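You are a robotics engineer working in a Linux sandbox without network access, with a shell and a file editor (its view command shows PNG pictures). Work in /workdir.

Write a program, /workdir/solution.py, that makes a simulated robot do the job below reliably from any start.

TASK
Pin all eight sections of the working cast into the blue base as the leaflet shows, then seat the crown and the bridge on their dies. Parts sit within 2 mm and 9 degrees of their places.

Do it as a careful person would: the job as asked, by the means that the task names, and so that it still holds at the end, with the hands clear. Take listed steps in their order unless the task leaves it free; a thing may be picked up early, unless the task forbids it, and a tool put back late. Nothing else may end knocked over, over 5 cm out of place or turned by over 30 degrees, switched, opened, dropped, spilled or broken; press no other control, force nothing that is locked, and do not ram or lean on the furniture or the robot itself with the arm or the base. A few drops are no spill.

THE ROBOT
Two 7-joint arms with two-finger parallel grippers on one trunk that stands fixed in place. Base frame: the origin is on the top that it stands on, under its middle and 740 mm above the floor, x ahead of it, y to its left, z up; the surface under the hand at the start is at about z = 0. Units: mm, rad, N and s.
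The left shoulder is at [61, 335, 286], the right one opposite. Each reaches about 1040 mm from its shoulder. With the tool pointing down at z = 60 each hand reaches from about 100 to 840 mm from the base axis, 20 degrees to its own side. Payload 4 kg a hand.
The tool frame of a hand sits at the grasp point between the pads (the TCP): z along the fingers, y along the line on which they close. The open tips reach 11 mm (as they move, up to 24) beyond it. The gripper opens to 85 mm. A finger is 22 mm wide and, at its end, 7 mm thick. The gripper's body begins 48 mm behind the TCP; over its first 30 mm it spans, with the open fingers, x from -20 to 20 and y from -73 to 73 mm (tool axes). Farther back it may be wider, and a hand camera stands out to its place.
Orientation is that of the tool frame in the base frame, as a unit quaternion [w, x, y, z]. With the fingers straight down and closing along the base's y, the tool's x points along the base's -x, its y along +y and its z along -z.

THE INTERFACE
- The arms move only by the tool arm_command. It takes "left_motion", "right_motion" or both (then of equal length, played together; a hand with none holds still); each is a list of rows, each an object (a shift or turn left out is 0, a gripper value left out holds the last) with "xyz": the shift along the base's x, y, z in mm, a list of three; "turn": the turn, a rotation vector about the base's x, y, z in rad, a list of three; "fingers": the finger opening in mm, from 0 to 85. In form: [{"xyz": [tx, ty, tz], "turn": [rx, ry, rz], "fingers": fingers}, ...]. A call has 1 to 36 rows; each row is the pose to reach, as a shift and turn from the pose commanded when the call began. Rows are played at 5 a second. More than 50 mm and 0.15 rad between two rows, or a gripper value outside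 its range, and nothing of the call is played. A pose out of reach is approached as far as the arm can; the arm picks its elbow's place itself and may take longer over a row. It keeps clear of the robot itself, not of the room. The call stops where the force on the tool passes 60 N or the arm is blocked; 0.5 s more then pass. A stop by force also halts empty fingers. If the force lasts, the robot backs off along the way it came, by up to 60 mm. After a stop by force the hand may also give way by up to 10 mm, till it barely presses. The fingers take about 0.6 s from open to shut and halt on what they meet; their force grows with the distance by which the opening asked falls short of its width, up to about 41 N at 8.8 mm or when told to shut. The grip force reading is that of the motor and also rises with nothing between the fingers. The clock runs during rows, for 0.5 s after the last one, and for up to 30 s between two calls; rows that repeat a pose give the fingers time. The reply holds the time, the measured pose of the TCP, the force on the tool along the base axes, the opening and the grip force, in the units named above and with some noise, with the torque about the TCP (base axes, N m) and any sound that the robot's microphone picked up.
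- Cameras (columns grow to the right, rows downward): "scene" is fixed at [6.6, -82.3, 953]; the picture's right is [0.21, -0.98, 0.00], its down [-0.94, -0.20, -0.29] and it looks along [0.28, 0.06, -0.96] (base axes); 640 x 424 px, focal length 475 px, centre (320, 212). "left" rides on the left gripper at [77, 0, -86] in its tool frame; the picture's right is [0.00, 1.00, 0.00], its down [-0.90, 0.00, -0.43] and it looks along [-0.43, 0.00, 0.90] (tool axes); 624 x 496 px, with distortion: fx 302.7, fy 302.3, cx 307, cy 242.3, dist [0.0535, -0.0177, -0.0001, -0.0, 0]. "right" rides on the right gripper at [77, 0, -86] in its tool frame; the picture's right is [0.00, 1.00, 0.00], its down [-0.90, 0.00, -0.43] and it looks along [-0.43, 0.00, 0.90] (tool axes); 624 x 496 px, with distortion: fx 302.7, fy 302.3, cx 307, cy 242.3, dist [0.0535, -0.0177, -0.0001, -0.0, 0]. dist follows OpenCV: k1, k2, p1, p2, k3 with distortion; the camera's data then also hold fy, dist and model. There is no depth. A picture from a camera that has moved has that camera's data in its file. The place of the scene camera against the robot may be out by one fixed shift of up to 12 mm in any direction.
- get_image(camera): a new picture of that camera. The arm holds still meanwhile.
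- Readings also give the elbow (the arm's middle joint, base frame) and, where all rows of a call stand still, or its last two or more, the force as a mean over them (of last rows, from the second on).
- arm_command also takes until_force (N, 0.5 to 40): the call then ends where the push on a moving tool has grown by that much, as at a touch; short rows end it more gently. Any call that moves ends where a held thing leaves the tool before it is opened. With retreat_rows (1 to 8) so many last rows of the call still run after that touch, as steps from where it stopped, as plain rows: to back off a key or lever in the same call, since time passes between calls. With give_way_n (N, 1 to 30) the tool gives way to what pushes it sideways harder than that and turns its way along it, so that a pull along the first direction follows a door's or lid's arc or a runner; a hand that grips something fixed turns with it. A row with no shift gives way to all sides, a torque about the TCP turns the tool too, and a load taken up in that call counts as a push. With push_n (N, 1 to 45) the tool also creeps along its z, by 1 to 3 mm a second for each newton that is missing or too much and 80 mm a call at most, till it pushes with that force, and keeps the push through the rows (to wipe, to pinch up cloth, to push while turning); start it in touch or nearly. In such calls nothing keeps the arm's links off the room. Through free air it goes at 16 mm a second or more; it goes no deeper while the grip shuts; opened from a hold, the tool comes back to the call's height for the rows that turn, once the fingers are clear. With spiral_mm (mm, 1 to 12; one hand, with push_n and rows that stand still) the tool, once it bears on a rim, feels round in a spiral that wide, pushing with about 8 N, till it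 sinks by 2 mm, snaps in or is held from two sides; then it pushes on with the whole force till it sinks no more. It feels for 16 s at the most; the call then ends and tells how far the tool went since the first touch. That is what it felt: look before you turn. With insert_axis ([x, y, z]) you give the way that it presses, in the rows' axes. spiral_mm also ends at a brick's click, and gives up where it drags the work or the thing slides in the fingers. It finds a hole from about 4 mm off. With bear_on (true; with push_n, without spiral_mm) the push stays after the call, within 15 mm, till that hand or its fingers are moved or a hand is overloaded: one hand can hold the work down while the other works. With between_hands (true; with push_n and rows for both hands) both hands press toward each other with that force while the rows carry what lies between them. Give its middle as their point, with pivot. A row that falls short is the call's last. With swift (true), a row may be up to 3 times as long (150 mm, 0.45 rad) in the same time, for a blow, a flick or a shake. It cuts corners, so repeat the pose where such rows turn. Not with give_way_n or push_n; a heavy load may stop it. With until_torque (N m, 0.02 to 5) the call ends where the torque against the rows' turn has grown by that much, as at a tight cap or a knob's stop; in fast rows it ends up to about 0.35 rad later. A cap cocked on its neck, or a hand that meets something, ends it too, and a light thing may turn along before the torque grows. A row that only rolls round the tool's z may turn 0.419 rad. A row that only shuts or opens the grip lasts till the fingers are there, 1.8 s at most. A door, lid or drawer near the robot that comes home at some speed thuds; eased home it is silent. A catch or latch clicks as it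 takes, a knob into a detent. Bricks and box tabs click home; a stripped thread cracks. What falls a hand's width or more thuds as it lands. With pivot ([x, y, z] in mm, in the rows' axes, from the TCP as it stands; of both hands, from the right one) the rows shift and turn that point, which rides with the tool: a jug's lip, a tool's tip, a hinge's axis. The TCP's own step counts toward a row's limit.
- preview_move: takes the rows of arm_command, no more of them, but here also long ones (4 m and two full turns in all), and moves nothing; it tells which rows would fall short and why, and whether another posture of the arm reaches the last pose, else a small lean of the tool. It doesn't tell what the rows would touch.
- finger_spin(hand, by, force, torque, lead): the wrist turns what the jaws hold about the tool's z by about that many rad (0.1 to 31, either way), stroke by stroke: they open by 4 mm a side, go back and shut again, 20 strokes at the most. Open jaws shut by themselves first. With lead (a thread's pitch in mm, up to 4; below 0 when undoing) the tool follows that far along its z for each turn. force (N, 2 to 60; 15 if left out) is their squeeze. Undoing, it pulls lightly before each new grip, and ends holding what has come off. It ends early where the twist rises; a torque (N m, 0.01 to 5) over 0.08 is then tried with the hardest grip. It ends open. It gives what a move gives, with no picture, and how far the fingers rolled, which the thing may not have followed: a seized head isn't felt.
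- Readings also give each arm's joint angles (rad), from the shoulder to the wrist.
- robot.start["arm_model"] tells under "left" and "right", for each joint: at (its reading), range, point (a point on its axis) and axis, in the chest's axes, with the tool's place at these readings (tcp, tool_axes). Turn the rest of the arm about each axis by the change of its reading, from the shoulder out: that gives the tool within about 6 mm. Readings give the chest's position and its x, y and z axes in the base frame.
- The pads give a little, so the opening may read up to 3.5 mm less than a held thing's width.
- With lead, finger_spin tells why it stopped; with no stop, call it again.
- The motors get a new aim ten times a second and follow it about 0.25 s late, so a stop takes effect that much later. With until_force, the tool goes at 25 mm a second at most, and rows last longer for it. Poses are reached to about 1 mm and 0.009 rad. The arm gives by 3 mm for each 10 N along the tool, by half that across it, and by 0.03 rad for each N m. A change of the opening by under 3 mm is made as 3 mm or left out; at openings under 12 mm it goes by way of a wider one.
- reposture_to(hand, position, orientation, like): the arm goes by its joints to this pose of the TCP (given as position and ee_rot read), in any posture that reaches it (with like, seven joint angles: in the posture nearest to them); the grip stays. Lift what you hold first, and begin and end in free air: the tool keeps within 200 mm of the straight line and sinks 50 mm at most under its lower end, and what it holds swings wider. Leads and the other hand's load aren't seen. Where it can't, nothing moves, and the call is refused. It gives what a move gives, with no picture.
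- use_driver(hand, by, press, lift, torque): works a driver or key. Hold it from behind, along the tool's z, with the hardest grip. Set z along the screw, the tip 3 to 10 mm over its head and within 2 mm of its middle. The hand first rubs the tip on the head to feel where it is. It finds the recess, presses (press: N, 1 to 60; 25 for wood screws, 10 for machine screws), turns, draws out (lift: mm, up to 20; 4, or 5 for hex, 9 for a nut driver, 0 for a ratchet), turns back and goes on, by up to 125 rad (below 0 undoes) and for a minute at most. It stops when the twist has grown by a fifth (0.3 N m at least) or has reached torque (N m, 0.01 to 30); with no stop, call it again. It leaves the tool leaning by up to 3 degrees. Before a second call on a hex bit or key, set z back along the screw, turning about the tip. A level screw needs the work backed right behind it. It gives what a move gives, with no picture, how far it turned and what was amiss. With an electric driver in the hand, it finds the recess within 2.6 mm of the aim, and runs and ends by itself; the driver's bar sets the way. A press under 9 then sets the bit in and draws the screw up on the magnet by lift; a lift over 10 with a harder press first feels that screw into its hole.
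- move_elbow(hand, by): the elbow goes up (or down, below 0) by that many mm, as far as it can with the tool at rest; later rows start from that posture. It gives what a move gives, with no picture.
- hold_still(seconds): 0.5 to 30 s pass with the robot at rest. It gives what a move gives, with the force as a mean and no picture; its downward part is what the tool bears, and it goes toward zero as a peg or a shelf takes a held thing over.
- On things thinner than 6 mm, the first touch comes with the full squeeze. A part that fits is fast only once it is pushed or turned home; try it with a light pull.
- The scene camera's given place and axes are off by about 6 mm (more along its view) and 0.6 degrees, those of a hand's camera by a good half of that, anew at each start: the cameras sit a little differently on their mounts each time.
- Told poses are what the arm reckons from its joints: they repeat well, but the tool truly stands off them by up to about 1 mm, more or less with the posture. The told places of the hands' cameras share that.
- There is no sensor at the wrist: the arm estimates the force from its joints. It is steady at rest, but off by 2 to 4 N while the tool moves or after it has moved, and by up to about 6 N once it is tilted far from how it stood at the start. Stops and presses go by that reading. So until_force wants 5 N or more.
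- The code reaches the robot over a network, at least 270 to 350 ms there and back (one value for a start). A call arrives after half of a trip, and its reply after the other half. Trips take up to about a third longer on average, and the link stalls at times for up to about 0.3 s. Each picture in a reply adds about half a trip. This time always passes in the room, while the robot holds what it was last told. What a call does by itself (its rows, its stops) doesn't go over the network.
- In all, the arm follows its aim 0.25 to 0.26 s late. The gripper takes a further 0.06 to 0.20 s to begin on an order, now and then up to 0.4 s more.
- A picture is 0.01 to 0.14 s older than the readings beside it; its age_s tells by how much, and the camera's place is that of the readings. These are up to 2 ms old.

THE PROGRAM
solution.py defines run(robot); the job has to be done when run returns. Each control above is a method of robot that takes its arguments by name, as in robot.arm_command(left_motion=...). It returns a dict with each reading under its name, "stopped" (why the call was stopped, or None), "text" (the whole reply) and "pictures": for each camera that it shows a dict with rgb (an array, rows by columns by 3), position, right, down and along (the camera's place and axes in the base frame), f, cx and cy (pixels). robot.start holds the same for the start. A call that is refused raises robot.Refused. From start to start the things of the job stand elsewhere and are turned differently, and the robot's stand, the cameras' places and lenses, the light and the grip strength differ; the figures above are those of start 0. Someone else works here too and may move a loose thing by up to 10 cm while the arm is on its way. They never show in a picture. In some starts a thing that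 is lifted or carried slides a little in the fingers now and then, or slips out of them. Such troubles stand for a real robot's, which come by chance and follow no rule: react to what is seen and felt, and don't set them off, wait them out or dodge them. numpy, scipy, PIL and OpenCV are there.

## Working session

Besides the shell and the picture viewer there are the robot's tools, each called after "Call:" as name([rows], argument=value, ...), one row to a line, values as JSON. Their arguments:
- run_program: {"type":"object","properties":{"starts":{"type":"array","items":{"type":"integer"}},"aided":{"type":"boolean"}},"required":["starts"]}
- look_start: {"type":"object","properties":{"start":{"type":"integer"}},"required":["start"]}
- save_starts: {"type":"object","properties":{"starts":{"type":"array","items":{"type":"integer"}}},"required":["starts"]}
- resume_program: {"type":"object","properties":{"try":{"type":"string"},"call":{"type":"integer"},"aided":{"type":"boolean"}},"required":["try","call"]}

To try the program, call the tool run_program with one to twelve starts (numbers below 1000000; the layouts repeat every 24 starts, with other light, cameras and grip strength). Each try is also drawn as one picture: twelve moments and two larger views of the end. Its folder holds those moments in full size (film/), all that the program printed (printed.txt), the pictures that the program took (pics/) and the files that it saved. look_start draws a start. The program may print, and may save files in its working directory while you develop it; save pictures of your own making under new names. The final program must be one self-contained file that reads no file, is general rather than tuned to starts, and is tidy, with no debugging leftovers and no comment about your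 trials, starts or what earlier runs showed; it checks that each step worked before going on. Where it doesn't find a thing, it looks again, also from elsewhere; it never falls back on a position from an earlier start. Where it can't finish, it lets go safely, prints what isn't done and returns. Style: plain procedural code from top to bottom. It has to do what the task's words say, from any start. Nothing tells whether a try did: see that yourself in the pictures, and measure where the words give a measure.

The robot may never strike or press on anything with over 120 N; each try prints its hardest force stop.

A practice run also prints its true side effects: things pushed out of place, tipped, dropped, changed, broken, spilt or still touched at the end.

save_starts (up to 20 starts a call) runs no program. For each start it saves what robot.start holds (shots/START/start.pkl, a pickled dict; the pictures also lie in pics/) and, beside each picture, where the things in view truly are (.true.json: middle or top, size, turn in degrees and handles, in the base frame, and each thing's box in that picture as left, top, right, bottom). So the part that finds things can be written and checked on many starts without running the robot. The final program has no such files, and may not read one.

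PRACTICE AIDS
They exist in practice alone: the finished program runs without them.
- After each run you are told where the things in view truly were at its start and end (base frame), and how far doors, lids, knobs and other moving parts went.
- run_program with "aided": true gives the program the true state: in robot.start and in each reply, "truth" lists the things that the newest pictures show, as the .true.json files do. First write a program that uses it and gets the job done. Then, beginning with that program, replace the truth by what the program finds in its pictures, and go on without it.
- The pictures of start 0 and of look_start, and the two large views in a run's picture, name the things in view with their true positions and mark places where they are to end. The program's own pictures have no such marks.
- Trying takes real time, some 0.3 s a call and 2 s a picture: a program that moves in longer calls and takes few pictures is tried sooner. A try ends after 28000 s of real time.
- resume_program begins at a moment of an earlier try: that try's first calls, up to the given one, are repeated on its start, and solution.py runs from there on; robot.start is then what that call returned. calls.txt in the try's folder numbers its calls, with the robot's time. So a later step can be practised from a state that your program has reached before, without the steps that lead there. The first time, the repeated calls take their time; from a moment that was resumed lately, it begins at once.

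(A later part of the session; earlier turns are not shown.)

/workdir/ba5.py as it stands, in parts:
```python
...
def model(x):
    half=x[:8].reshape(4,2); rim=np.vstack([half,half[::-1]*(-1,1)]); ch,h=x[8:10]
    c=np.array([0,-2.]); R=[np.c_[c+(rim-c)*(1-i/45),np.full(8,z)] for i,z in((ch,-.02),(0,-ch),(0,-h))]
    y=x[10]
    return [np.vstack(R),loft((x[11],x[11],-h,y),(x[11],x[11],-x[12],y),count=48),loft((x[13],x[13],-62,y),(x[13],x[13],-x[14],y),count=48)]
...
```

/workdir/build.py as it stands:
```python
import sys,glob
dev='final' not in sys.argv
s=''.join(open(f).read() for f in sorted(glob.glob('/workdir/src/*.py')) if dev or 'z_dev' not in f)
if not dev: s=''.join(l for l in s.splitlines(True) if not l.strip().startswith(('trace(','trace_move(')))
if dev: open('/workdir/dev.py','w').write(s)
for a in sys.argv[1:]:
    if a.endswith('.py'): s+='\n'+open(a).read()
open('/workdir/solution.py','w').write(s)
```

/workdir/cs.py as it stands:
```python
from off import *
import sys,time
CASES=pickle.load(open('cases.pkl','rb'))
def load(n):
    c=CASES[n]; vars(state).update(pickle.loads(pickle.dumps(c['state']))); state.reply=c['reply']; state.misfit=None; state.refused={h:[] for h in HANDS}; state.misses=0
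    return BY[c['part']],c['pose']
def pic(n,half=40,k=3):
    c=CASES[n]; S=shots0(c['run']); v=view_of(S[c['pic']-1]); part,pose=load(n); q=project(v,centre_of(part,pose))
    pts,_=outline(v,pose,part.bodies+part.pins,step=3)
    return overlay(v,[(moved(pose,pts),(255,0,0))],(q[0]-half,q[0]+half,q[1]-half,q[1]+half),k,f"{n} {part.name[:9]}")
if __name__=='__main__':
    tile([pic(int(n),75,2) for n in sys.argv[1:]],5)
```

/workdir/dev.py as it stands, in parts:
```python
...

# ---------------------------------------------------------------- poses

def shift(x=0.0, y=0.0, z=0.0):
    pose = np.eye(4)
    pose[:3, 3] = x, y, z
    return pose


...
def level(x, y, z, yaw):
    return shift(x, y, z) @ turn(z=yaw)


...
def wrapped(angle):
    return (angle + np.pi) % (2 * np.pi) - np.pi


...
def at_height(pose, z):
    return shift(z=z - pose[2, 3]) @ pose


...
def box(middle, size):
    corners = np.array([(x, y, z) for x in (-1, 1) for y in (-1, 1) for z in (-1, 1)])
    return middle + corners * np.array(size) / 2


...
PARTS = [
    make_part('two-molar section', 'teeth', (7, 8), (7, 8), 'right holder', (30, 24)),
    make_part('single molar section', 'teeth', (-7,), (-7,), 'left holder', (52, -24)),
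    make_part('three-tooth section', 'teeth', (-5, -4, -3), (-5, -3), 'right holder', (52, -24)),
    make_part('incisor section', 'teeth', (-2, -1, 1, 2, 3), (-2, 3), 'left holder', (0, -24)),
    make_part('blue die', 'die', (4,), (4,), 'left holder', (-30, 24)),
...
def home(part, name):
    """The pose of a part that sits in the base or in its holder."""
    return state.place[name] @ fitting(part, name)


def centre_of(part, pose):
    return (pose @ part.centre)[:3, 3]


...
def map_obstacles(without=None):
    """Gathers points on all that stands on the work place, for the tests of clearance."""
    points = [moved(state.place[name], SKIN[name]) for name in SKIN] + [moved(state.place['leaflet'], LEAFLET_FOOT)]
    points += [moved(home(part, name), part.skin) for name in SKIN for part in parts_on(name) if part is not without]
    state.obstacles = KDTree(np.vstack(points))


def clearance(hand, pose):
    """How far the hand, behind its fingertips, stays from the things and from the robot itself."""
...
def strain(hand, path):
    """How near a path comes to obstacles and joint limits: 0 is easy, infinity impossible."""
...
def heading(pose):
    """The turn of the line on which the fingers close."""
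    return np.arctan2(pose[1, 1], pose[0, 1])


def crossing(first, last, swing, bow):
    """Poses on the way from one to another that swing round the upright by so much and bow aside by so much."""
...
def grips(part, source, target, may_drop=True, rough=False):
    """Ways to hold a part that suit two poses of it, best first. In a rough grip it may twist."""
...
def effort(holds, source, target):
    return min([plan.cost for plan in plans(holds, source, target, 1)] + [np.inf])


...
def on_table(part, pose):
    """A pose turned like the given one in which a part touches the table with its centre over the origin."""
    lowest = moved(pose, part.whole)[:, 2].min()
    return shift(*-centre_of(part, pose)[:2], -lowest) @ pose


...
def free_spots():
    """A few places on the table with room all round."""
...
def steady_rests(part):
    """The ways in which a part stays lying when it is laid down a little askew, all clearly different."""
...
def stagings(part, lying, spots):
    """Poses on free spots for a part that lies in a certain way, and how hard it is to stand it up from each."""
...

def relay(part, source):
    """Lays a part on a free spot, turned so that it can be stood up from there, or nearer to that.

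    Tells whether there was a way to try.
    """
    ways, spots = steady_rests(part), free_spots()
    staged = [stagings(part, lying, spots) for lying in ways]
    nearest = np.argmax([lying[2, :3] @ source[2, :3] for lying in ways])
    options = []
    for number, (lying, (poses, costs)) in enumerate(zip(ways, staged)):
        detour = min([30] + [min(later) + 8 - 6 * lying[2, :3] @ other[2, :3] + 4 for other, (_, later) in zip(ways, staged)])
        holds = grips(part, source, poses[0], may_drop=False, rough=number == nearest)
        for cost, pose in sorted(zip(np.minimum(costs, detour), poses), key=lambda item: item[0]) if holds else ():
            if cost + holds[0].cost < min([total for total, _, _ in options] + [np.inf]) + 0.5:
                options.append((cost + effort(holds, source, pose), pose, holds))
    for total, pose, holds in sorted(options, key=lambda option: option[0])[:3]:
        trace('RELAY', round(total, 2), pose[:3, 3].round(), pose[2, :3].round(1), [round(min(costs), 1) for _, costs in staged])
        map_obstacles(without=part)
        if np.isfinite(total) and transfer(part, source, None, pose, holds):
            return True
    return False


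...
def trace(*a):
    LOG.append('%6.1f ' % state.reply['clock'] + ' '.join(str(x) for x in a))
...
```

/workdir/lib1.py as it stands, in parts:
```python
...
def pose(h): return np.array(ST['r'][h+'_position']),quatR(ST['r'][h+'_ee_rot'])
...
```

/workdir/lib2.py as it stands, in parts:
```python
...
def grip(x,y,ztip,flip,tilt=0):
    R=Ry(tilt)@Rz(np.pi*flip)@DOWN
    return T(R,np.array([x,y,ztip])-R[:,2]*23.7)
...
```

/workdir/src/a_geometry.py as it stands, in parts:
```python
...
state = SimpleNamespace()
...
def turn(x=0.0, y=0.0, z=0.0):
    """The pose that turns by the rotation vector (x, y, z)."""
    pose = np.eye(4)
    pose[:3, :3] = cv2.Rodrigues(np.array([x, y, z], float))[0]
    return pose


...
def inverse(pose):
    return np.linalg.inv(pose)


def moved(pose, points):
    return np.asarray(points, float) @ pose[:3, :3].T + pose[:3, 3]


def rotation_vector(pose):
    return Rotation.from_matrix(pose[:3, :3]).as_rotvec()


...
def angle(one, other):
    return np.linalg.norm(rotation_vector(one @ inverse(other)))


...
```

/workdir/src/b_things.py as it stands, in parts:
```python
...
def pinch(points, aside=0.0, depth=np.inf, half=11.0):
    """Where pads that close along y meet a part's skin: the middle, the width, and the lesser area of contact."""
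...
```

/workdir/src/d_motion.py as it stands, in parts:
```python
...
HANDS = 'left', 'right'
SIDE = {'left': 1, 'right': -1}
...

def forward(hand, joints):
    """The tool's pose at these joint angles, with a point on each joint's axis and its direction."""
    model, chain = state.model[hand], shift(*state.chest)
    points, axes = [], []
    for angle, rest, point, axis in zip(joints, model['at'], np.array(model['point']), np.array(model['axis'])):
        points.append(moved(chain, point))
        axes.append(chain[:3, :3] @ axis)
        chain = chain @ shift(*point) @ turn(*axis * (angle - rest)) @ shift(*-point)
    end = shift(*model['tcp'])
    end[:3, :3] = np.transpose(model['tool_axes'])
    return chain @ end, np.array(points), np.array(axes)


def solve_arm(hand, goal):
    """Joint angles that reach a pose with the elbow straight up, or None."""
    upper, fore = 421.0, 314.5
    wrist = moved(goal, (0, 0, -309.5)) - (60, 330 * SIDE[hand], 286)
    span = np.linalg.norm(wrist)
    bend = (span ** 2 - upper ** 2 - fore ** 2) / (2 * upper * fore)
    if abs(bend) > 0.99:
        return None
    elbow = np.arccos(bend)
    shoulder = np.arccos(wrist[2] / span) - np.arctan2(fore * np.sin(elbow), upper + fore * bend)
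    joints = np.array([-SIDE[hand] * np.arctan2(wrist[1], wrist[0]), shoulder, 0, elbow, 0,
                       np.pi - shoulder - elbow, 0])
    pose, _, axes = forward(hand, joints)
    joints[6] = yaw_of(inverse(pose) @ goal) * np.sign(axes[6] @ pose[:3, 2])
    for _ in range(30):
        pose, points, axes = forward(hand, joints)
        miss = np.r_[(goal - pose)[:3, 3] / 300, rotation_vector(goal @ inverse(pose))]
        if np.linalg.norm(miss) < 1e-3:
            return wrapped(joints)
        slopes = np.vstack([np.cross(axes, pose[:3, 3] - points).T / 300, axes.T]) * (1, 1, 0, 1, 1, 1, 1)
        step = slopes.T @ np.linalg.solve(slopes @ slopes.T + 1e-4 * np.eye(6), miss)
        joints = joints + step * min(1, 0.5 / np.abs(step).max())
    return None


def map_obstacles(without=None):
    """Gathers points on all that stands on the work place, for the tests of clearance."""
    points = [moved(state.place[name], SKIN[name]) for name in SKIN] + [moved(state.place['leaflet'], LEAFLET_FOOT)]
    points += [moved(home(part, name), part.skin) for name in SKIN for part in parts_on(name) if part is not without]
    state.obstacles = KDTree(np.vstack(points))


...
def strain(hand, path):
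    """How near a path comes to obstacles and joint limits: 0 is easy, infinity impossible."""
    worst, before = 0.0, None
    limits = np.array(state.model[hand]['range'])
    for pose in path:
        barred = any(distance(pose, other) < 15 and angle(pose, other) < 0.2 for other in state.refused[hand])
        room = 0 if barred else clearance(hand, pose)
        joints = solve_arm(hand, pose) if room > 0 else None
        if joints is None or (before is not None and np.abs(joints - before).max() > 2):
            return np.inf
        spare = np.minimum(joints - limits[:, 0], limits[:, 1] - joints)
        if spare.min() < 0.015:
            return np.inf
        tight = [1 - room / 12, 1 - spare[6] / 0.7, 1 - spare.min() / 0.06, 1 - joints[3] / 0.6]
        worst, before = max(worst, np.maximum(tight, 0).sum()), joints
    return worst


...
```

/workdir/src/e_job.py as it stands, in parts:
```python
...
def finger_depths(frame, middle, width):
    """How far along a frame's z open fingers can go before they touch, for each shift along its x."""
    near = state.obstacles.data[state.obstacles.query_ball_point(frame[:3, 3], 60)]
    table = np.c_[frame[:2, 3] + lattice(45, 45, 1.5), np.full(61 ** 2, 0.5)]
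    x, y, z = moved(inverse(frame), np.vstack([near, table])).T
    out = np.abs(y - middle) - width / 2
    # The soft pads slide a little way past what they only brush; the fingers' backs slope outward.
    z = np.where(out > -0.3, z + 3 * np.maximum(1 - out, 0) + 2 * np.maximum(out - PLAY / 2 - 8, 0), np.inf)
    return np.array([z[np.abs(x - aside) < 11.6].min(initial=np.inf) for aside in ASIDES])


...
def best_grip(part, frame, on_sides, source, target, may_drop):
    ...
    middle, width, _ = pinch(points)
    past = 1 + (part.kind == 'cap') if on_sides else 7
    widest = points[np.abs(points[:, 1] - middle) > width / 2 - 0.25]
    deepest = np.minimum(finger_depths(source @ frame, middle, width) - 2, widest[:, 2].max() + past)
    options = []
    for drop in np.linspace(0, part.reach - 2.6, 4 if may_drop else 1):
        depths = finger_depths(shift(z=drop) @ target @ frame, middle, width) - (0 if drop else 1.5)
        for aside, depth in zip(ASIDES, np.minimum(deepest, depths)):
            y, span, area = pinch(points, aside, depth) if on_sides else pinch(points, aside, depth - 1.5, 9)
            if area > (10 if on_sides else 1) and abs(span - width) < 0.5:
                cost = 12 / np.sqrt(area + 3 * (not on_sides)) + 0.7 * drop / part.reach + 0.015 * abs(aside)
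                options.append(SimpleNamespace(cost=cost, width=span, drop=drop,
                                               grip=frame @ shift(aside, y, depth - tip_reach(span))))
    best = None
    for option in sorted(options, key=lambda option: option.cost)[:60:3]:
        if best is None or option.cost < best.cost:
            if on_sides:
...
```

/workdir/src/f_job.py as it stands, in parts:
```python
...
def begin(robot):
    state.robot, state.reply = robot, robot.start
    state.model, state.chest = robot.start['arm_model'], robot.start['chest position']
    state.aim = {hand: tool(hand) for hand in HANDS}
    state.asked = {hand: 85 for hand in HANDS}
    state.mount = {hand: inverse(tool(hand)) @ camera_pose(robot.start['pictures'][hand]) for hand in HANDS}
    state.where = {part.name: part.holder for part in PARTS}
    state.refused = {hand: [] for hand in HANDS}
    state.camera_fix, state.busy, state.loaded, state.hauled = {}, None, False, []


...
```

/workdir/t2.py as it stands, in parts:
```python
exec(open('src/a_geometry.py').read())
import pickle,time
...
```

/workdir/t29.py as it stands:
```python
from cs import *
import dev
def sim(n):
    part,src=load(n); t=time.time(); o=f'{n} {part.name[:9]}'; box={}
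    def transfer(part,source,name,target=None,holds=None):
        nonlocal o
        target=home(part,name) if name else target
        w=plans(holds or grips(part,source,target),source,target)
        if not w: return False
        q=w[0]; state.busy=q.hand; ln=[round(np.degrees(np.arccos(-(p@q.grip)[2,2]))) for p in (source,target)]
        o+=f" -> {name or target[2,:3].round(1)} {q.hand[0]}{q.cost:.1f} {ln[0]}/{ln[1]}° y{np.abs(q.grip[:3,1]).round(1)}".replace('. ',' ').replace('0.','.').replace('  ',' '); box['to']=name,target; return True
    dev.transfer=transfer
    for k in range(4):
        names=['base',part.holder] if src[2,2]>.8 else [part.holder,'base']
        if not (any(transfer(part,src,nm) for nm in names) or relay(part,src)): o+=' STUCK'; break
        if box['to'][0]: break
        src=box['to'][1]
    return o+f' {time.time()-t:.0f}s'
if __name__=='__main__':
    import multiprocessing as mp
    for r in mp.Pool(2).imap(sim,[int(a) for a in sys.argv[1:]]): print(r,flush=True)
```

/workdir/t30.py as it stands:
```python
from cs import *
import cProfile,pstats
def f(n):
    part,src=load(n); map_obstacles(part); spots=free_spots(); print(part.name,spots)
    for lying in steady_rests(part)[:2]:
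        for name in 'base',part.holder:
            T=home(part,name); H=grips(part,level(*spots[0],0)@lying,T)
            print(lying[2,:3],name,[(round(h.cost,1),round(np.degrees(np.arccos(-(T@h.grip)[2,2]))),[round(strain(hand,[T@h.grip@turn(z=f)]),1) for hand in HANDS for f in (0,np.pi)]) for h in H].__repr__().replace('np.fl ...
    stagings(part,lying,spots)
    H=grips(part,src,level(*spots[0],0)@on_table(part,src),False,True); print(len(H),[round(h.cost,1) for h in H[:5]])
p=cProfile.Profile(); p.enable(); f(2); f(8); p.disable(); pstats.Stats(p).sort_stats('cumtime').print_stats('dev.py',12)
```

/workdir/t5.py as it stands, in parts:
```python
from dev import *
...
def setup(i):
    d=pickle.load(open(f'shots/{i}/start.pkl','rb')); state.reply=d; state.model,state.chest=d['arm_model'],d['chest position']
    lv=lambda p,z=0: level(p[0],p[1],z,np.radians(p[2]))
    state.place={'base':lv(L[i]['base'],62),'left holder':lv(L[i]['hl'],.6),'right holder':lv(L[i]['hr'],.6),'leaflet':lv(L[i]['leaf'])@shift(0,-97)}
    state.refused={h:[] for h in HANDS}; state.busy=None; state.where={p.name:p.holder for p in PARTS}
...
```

```bash
cd /workdir && export OMP_NUM_THREADS=1 && cat > ed.py <<'E'
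def sub(f,a,b):
    s=open(f).read(); assert s.count(a)==1,(f,a,s.count(a)); open(f,'w').write(s.replace(a,b))
def cut(f,a,b,new):
    s=open(f).read(); i=s.index(a); j=s.index(b,i) if b else len(s); open(f,'w').write(s[:i]+new+s[j:])
A='src/a_geometry.py'; B='src/b_things.py'; D='src/d_motion.py'; E='src/e_job.py'; F='src/f_job.py'; C='src/c_vision.py'; Z='src/c_z_loose.py'
E
python - <<'E'
from ed import *
cut(D,'def forward(','def map_obstacles','''def solve_arm(hand, goal):
    """Joint angles that reach a pose with the elbow straight up, or None."""
    upper, fore, side = 421.0, 314.5, SIDE[hand]
    x, y, z = moved(goal, (0, 0, -309.5)) - (60, 330 * side, 286)
    bend = (x * x + y * y + z * z - upper ** 2 - fore ** 2) / (2 * upper * fore)
    if abs(bend) > 0.99:
        return None
    elbow, bearing = np.arccos(bend), np.arctan2(y, x)
    shoulder = np.arctan2(np.hypot(x, y), z) - np.arctan2(fore * np.sin(elbow), upper + fore * bend)
    wrist = (turn(z=bearing) @ turn(y=shoulder + elbow)).T @ goal
    way = 1 if abs(np.arctan2(wrist[1, 2], wrist[0, 2])) < 2 else -1
    return np.array([-side * bearing, shoulder, 0, elbow, side * np.arctan2(way * wrist[1, 2], way * wrist[0, 2]),
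                     way * np.arccos(wrist[2, 2].clip(-1, 1)), side * np.arctan2(-way * wrist[2, 1], way * wrist[2, 0])])


''')
sub(D,"limits = np.array(state.model[hand]['range'])","limits = state.limits[hand]")
sub(F,"state.model, state.chest = robot.start['arm_model'], robot.start['chest position']","state.limits = {hand: np.array(robot.start['arm_model'][hand]['range']) for hand in HANDS}")
sub(A,'''    return Rotation.from_matrix(pose[:3, :3]).as_rotvec()''','''    return Rotation.from_matrix(pose[:3, :3]).as_rotvec()''')
sub(A,'''    return np.linalg.norm(rotation_vector(one @ inverse(other)))''','''    return 2 * np.arcsin(min(np.linalg.norm((one - other)[:3, :3]) / np.sqrt(8), 1))''')
sub(E,"np.full(61 ** 2, 0.5)","np.full(61 ** 2, -0.7)")
sub(E,"pinch(points, aside, depth - 1.5, 9)","pinch(points, aside, depth - 1, 9)")
E
python build.py; sed -i "s/state.model,state.chest=d\['arm_model'\],d\['chest position'\]/state.limits={h:np.array(d['arm_model'][h]['range']) for h in HANDS}/" t5.py; sed -i "s/state.misses=0/state.misses=0; state.limits=getattr(state,'limits',None) or {h:np.array(state.model[h]['range']) for h in HANDS}/" cs.py; python t5.py | tail -24;  python t30.py | cut -c1-130 | grep -v '^$' | tail -21
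```

```text
 0 l +0 1.4  l +0 1.1  l +0 1.6  r +0 3.3  r +0 1.8  l +0 2.5  r +0 2.4  r +0 1.9  l +0 3.2  l +0 2.3  14
 1 l +0 1.4  r +0 1.7  r +0 1.6  r +0 2.9  r-16 3.3  r +0 2.3  r-16 3.6  r +0 1.9  r +0 2.6  r -8 2.8  14
 2 l+16 2.4  l +0 1.5  l+16 2.9  l +0 2.7  l +0 1.8  l +8 3.1  l +0 1.8  l +8 2.3     NONE   l +0 2.3  13
 3 l +8 2.9  l +0 1.1     NONE   l +0 2.7  l +0 1.8     NONE   l -8 2.2  l+16 3.7     NONE   l +0 2.3  14
 4 r +0 1.4  l +0 1.9  r +0 3.1  l +0 3.3  l +0 1.8  r +0 2.5  l +0 2.4  l+16 3.0  r -8 3.6  l +0 2.9  12
 5 l +8 1.9  l +0x2.1  l+16 2.7  l +0 2.7  l +0 1.8  l +8 2.5  l +0 1.8  l +0 1.9  l +0 2.6  l +0 2.3  10
 6 l +8 1.9  l +0 1.1  l+32 3.8  l +0 3.2  l +0 1.8  l +8 2.5  r +0 2.4  l +0 2.5  l +0 2.6  l +0 2.3  12
 7 r +0 1.4  l +0 1.7  r +0 2.7  l +0 3.3  l +0 1.8  r +0 2.5  l +0 2.6  l +8 2.3  l +8 3.0  l +0 2.3  14
 8 l+16 2.5  l +0 1.1  l +8 2.6  l +0 2.7  l +0 1.8  l +0 2.4  l +0 1.8  l +8 2.3  l +0 2.6  l +0 2.3  11
 9 l+16 2.4  l +0 1.1  l+32 4.5  l +0 2.7  l +0 1.8     NONE   l +0 1.8  l +8 2.3     NONE   l +0 2.3  10
10 r +0 1.5  r +0 1.1  r +0 2.7  l +0 3.3  l +0 1.8  l+16 3.3  l +0 1.8  l +8 2.7  l +8 3.7  l +0 2.3  10
11 r +0 1.5  l +0 1.7  r +0 3.0  l +0 3.3  l +0 1.8  r -8 2.9  l +0 2.4  l +8 2.9  r-16 4.0  r +0 2.3  10
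12 l +0 1.4  l +0 1.1  l +8 2.3  l +0 2.7  l +0 1.8  l +0 2.2  l +0 1.8  l +0 1.9  l +0 2.6  l +0 2.3  12
13 r -8 1.9  r +0 1.1  l+24 3.7  l +0 2.7  l +0 1.8  l+16 2.8  l +0 1.8  l +8 2.5  l +8 3.0  l +0 2.3  13
14 l +0 1.6  l +0 1.1     NONE   l +0 2.7  l +0 1.8  l +0 2.6  l +0 1.8  l +0 1.9  l +0 2.6  l +0 2.3  15
15 r +0 1.7  l +0 1.7  r +0 2.6  l +0 3.3  l +0 1.8  l+16 2.8  l +0 1.8  r +0 2.5  l +8 3.6  l +0 2.3  10
16 r +0 1.4  l +0x4.6  l+16 2.8  l +0 3.4  l +0 1.8  r +0 2.5  l +0 2.4  l +0 1.9  l +0 2.7  l +0 2.8  11
17 l +0 2.0  l +0 1.1     NONE   l +0 2.7  l +0 1.8  l+16 3.2  l -8 2.2  l +0 1.9  l +0 2.6  l +0 2.3  15
18 l +0 1.4  r -8 2.3  r +0 1.6  r-23 5.2  l +0 2.5  l +0 1.9  r-24 4.0  r +0 1.9  r +0 2.6  r-16 3.3  15
19 l +0 1.4  l +0 1.1  l +0 2.5  l +0 2.7  l +0 1.8  l +0 2.1  l +0 1.8  l-16 3.7  l +0 2.6  l +0 2.3  13
20 l +0 1.4  r +0 1.7  r +0 1.6  r-23 5.2  l +0 2.9  l +0 1.9  r-16 3.4  r +0 1.9  r +0 2.6  r -8 2.8  14
21 r +0 2.0  r +0 1.1  l+16 3.3  l +0 2.9  l +0 1.8  l +8 2.5  l +0 1.8  l +8 2.4  l +0 2.6  l +0 2.3  11
22 l +0 1.4  l+16 2.1  r +0 2.2  r-23 5.2  l +0 2.5  l +0 1.9  l +0 2.2  r +0 2.5  r +0 2.6  r -8 2.7  10
23 r +0 1.4  l +0 1.7  r +0 2.6  l +0 3.3  l +0 1.8  r +0 2.5  l +0 2.4  l +8 2.3  l +8 3.0  l +0 2.3  10
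[ 1.   -0.07  0.  ] right holder [4.8 |, 24, [inf, inf, inf, 0.0] |, 5.0 |, 32, [inf, inf, inf, 0.0] |, 5.1 |, 40, [inf, inf, inf,
[-1.   -0.06  0.  ] base [5.2 |, 24, [inf, inf, inf, inf] |, 5.3 |, 32, [inf, inf, inf, inf] |, 5.7 |, 40, [inf, inf, inf, inf] |]
[-1.   -0.06  0.  ] right holder [4.8 |, 32, [inf, inf, inf, inf] |, 4.9 |, 24, [inf, inf, inf, inf] |, 5.0 |, 40, [inf, inf, inf,
7 [np.float64(6.3), np.float64(7.1), np.float64(8.9), np.float64(10.3), np.float64(11.1)]
         1246719 function calls (1246621 primitive calls) in 6.162 seconds
   Ordered by: cumulative time
   List reduced from 245 to 51 due to restriction <'dev.py'>
   List reduced from 51 to 12 due to restriction <12>
   ncalls  tottime  percall  cumtime  percall filename:lineno(function)
        2    0.000    0.000    3.945    1.972 /workdir/dev.py:1588(stagings)
       96    0.000    0.000    3.383    0.035 /workdir/dev.py:1243(effort)
       96    0.004    0.000    3.383    0.035 /workdir/dev.py:1227(plans)
       15    0.006    0.000    2.926    0.195 /workdir/dev.py:931(route)
       14    0.029    0.002    2.584    0.185 /workdir/dev.py:1210(grips)
      324    0.048    0.000    2.224    0.007 /workdir/dev.py:1179(best_grip)
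      806    0.057    0.000    2.161    0.003 /workdir/dev.py:895(strain)
     2071    0.622    0.000    1.722    0.001 /workdir/dev.py:879(clearance)
      864    1.059    0.001    1.617    0.002 /workdir/dev.py:1150(finger_depths)
      210    0.100    0.000    1.295    0.006 /workdir/dev.py:918(crossing)
     2908    0.105    0.000    1.029    0.000 /workdir/dev.py:74(between)
     2908    0.211    0.000    0.665    0.000 /workdir/dev.py:50(rotation_vector)
```

```bash
cd /workdir && export OMP_NUM_THREADS=1 && cat > t32.py <<'E'
from cs import *
def why(hand,p):
    r=clearance(hand,p); j=solve_arm(hand,p)
    if j is None: return 'far'
    L=state.limits[hand]; sp=np.minimum(j-L[:,0],L[:,1]-j)
    return f'room{r:.0f}' if r<=0 else f'j{sp.argmin()+1}' if sp.min()<.015 else '.'
part,src=load(2); map_obstacles(part); spots=free_spots()
lying=steady_rests(part)[1]; T=home(part,part.holder); H=grips(part,level(*spots[0],0)@lying,T)
for h in H[:2]:
  for hand in HANDS:
    for f in 0,np.pi:
      g=h.grip@turn(z=f)
      if np.isfinite(strain(hand,[T@g])):
        print(hand,f,np.degrees(np.arccos(-(T@g)[2,2])),'cam z',moved(T@g,(82,0,-98))[2],solve_arm(hand,T@g))
        for s in spots:
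          print('  ',s,[why(hand,level(*s,y)@lying@g) for y in np.radians(range(0,360,45))])
          for y in np.radians(range(0,360,45)):
            a=level(*s,y)@lying@g
            if why(hand,a)=='.':
              sh=wrapped(heading(T@g)-heading(a))
              for sw in sh,sh-2*np.pi*np.sign(sh): print('      ',round(sw,1),[why(hand,q) for q in crossing(at_height(a,200),at_height(T@g,200),sw,0)])
E
python t32.py | head -40
```

```text
right 0 23.999998145865888 cam z 94.99530203527124 [1.34 1.16 0.   0.84 0.05 1.56 0.1 ]
   [ 120. -120.    0.] ['room-43', 'room-23', 'room-5', 'room-43', 'room-5', 'room-5', 'room-5', 'room-23']
   [ 260. -420.    0.] ['room-5', 'room-46', 'room-23', 'room-22', 'room-5', 'room-5', 'room-5', 'room-5']
   [ 380. -420.    0.] ['room-5', 'room-141', 'room-5', 'room-5', 'room-5', 'room-5', 'room-5', 'room-5']
right 3.141592653589793 23.999998145865888 cam z 161.7001066513685 [ 1.34  1.16  0.    0.84  0.05  1.56 -3.04]
   [ 120. -120.    0.] ['room-43', 'room-39', 'room-39', 'room-56', 'room-39', 'room-39', 'room-39', 'room-39']
   [ 260. -420.    0.] ['room-39', 'room-46', 'room-39', 'room-39', 'room-39', 'room-39', 'room-39', 'room-39']
   [ 380. -420.    0.] ['room-39', 'room-141', 'room-39', 'room-39', 'room-39', 'room-39', 'room-39', 'room-39']
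```

```bash
cd /workdir && export OMP_NUM_THREADS=1 && sed -i 's/H\[:2\]/H[1:3]/' t32.py && python t32.py | head -24 | tr -d "',"
```

```text
right 0 31.999998145865884 cam z 76.66120277294479 [1.35 1.34 0.   0.5  0.06 1.86 0.11]
   [ 120. -120.    0.] [room-29 room-12 j7 room-39 . room-8 room-3 room-18]
       1.4 [. . . . . . . far]
       -4.9 [. room-19 . . j7 . . . . . room-12 far]
   [ 260. -420.    0.] [j7 room-12 room-4 room-32 j4 j7 . .]
       -0.2 [. . . . . . . . . far]
       6.1 [. . . . . . j7 . . . . . . . . . far]
       -1.0 [. . . . . . . . . . far]
       5.3 [. . j7 j7 j7 . . . . . . . . . . far]
   [ 380. -420.    0.] [j7 room-118 . j4 j4 j7 . .]
       3.0 [. . . . . . . . . . . . far]
       -3.3 [. . . . j7 . . . . . . . . far]
       -0.2 [. . . . . . . . . far]
       6.1 [. . . . . j7 j7 . . . . . . . . . far]
       -1.0 [. . . . . . . . . . far]
       5.3 [. . j7 j7 . . . . . . . . . . . far]
right 3.141592653589793 31.999998145865884 cam z 163.56795760646153 [ 1.35  1.34  0.    0.5   0.06  1.86 -3.03]
   [ 120. -120.    0.] [room-31 room-19 room-19 room-57 room-19 room-19 room-19 room-21]
   [ 260. -420.    0.] [room-19 room-19 room-19 room-32 room-19 room-19 room-19 room-19]
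   [ 380. -420.    0.] [room-19 room-118 room-19 room-19 room-19 room-19 room-19 room-19]
```

```bash
cd /workdir && export OMP_NUM_THREADS=1 && cat > t33.py <<'E'
from t5 import *
def cover(i):
    setup(i); o=f'{i:2d}'
    for p in PARTS:
        state.where[p.name]=None; map_obstacles(p); spots=free_spots(); o+=' '
        for lying in steady_rests(p):
            u=lying[2,:3]; k=np.abs(u).argmax(); ch=('xyz' if u[k]>0 else 'XYZ')[k]
            if ch!='Z': o+=ch if np.isfinite(stagings(p,lying,spots)[1].min()) else '.'
        state.where[p.name]='base'
    return o
if __name__=='__main__':
    for p in PARTS: print(p.name,[l[2,:3].round(1).tolist() for l in steady_rests(p)])
    import multiprocessing as mp
    for r in mp.Pool(2).imap(cover,[0,1,2,4,8,12,18,19]): print(r,flush=True)
E
time timeout 575 python t33.py
```

```text
two-molar section [[-0.0, 1.0, -0.1], [-0.0, -1.0, -0.1], [-1.0, -0.0, 0.0], [1.0, -0.0, 0.0], [-0.0, 0.0, -1.0]]
single molar section [[1.0, -0.0, 0.0], [-1.0, -0.0, 0.0], [0.0, -1.0, -0.1], [-0.0, 1.0, -0.1], [-0.0, 0.0, -1.0]]
three-tooth section [[1.0, -0.3, -0.0], [-0.0, -1.0, -0.2], [-0.0, 1.0, -0.2], [-1.0, -0.3, 0.0], [0.1, -0.0, -1.0]]
incisor section [[0.0, -0.3, -1.0], [0.1, -1.0, -0.2], [-0.2, 1.0, -0.2]]
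blue die [[1.0, -0.1, 0.0], [-1.0, -0.1, -0.0], [0.0, -0.9, -0.4], [-0.0, 0.9, -0.4]]
toothless section [[1.0, -0.1, 0.0], [-1.0, -0.1, 0.0], [-0.0, 0.0, -1.0], [0.0, 1.0, 0.0], [0.0, -1.0, -0.0]]
green die [[1.0, -0.1, -0.0], [-1.0, -0.1, 0.0], [-0.0, -0.9, -0.4], [0.0, 0.9, -0.3], [-0.0, 0.0, -1.0]]
red die [[-1.0, -0.1, -0.0], [1.0, -0.1, -0.0], [0.0, -0.9, -0.4], [0.0, 0.9, -0.3], [-0.0, 0.0, -1.0]]
bridge [[0.0, 0.0, 1.0], [-0.0, -0.0, -1.0], [0.1, -1.0, 0.2], [0.1, 1.0, -0.2]]
crown [[-0.0, 0.0, -1.0], [0.0, 0.0, 1.0], [-1.0, 0.0, 0.3], [1.0, 0.0, 0.3], [0.0, -1.0, -0.1], [0.0, 1.0, -0.2]]
 0 y.Xx xXYy xY.X Yy xX.. x.yY x.Y. .x.. zY. zXxY.
 1 yYXx xXYy x..X Yy xXY. xXyY x... Xx.y z.y zXxYy
 2 yYXx xXYy xY.X .. .X.. x.yY .X.. .x.. z.y zXxY.
 4 yY.x .XYy xY.X .y x... x.yY x.Y. .x.. zYy zXx..
 8 yYXx xXYy xY.X Yy .X.. x.yY xXY. Xx.. z.. zXxY.
12 yY.x .XYy xY.X Y. ..Y. x..Y xX.. .xY. zY. zXxY.
18 yYXx xXYy xY.X Yy xXY. x.yY xX.. XxY. z.y zXx..
19 y.Xx xXYy xY.X Y. xX.. xX.Y xXY. .x.. z.. zXxY.
real	8m23.412s
user	15m48.425s
sys	0m0.304s
```

```bash
cd /workdir && export OMP_NUM_THREADS=1 && python - <<'E'
from ed import *
cut(F,'def relay(','# -------------','''def tipped(part, pose):
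    """A lying section raised till it nearly stands on its pins. Let go like that, it falls back."""
    axis = np.cross(pose[:3, 2], (0, 0, 1))
    return shift(*centre_of(part, pose)[:2]) @ on_table(part, turn(*1.29 * axis) @ pose)


def relay(part, source):
    """Lays a part on a free spot, turned so that it can be stood up from there, or nearer to that.

    Tells whether there was a way to try.
    """
    ways, spots = steady_rests(part), free_spots()
    staged = [stagings(part, lying, spots) for lying in ways]
    nearest = max(ways, key=lambda lying: lying[2, :3] @ source[2, :3])
    options = [(40, None, None)]
    for lying, (poses, costs) in zip(ways, staged):
        detour = min(later.min() + 12 - 6 * lying[2, :3] @ other[2, :3] for other, (_, later) in zip(ways, staged))
        if part.pins and lying[2, :3] @ source[2, :3] < -0.8:
            poses = [tipped(part, pose) for pose in poses]
        holds = grips(part, source, poses[0], may_drop=False, rough=lying is nearest)
        for cost, pose in sorted(zip(np.minimum(costs, detour), poses), key=lambda item: item[0]) if holds else ():
            if cost + holds[0].cost < min(total for total, _, _ in options):
                options.append((cost + effort(holds, source, pose), pose, holds))
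    for total, pose, holds in sorted(options, key=lambda option: option[0])[:3]:
        trace('RELAY', round(total, 2), pose is not None and (pose[:3, 3].round(), pose[2, :3].round(1)), np.array([min(costs) for _, costs in staged]))
        if total < 40 and transfer(part, source, None, pose, holds):
            return True
    return False


''')
E
python build.py; python - <<'E'
import re
s=open('/workdir/t29.py').read()
s=s.replace("        src=box['to'][1]\n","""        src=box['to'][1]
        if src[2,2]>.9 and part.pins:
            ax=np.cross(src[:3,2],(0,0,1)); ax/=np.linalg.norm(ax); src=shift(*centre_of(part,src)[:2])@on_table(part,turn(*-1.29*ax)@src)
""")
open('/workdir/t29.py','w').write(s)
E
timeout 575 python t29.py 2 8 14 15 16 17 20 21 23 28 29
```

```text
2 green die -> [-1 -.1 0 ] r5.7 0/1° y[0 .1 1 ] -> [ .3 -0  1 ] r5.5 50/56° y[0 1 .] -> left holder r4.6 42/48° y[0 1 .] 21s
8 toothless -> [ 1 -.1 0 ] r7.3 0/1° y[0 .1 1 ] -> right holder r5.7 42/48° y[0 1 .] 15s
14 two-molar -> [-0 -1 -.1] l2.3 4/10° y[1 0 .] -> [-0 -1 -.1] l2.4 10/10° y[1 0 .] -> [-0 -1 -.1] l2.4 10/10° y[1 0 .] -> [-0 -1 -.1] l2.4 10/10° y[1 0 .] 79s
15 blue die -> [-1 -.1 -0 ] l7.5 16/16° y[0 .1 1 ] -> left holder l5.9 50/40° y[0 1 .] 17s
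16 toothless -> right holder l6.7 27/64° y[0 1 .] 0s
17 two-molar -> [-0  1 -.1] l2.1 3/2° y[1 0 .] -> base l5.2 42/56° y[1 0 .] 31s
20 single mo STUCK 9s
21 toothless STUCK 10s
23 single mo -> [-1 -0 .] l6.4 0/0° y[0 .1 1 ] -> left holder r6.1 42/48° y[0 1 .] 17s
28 three-too -> [ .1 -0 -1 ] r7.7 41/38° y[1 0 .] -> [ 1 -.3 -0 ] r4.4 37/49° y[.1 1 0 ] -> right holder r4.8 46/48° y[.1 1 0 ] 44s
29 blue die -> [ 1 -.1 0 ] l3.3 22/23° y[0 1 .] -> [ 1 -.1 0 ] l2.1 5/5° y[0 1 .] -> [-.3 -0  1 ] l6.4 58/48° y[0 1 .] -> left holder r5.9 58/32° y[0 1 .] 28s
```

```bash
cd /workdir && ls && wc -l src/*.py && cat build.py && cat ed.py
```

```text
ba0.py
ba1.py
ba2.py
ba3.py
ba4.pkl
ba4.py
ba5.py
base_fit.pkl
base_rect.pkl
build.py
cases.pkl
cs.py
dev.py
dots0.pkl
e1.py
e2.py
e3.py
e4.py
e5.py
e6.py
e7.py
ed.py
edge0.py
err.py
exp
falls.pkl
falls.py
falls_fit.pkl
gaps.py
h0.py
h1.py
hviews.pkl
layouts.pkl
lg.py
lib0.py
lib1.py
lib2.py
mkcases.py
mkresume.py
mksurvey.py
model0.py
mont.py
off.py
old
pics
rec.py
runs
sheet.py
shots
slots.py
solution.py
src
start0
summ.py
survey.pkl
t1.py
t10.py
t11.py
t12.py
t13.py
t14.py
t15.py
t16.py
t17.py
t18.py
t19.py
t2.py
t20.py
t21.py
t22.py
t23.py
t24.py
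t25.py
t26.py
t27.py
t28.py
t29.py
t3.py
t30.py
t31.py
t32.py
t33.py
t4.py
t5.py
t6.py
t7.py
t8.py
t9.py
v
vh.py
vh2.py
vis0.py
  110 src/a_geometry.py
  191 src/b_things.py
  380 src/c_vision.py
  137 src/c_z_loose.py
  248 src/d_motion.py
  178 src/e_job.py
  460 src/f_job.py
   31 src/z_dev.py
 1735 total
import sys,glob
dev='final' not in sys.argv
s=''.join(open(f).read() for f in sorted(glob.glob('/workdir/src/*.py')) if dev or 'z_dev' not in f)
if not dev: s=''.join(l for l in s.splitlines(True) if not l.strip().startswith(('trace(','trace_move(')))
if dev: open('/workdir/dev.py','w').write(s)
for a in sys.argv[1:]:
    if a.endswith('.py'): s+='\n'+open(a).read()
open('/workdir/solution.py','w').write(s)
def sub(f,a,b):
    s=open(f).read(); assert s.count(a)==1,(f,a,s.count(a)); open(f,'w').write(s.replace(a,b))
def cut(f,a,b,new):
    s=open(f).read(); i=s.index(a); j=s.index(b,i) if b else len(s); open(f,'w').write(s[:i]+new+s[j:])
A='src/a_geometry.py'; B='src/b_things.py'; D='src/d_motion.py'; E='src/e_job.py'; F='src/f_job.py'; C='src/c_vision.py'; Z='src/c_z_loose.py'
```

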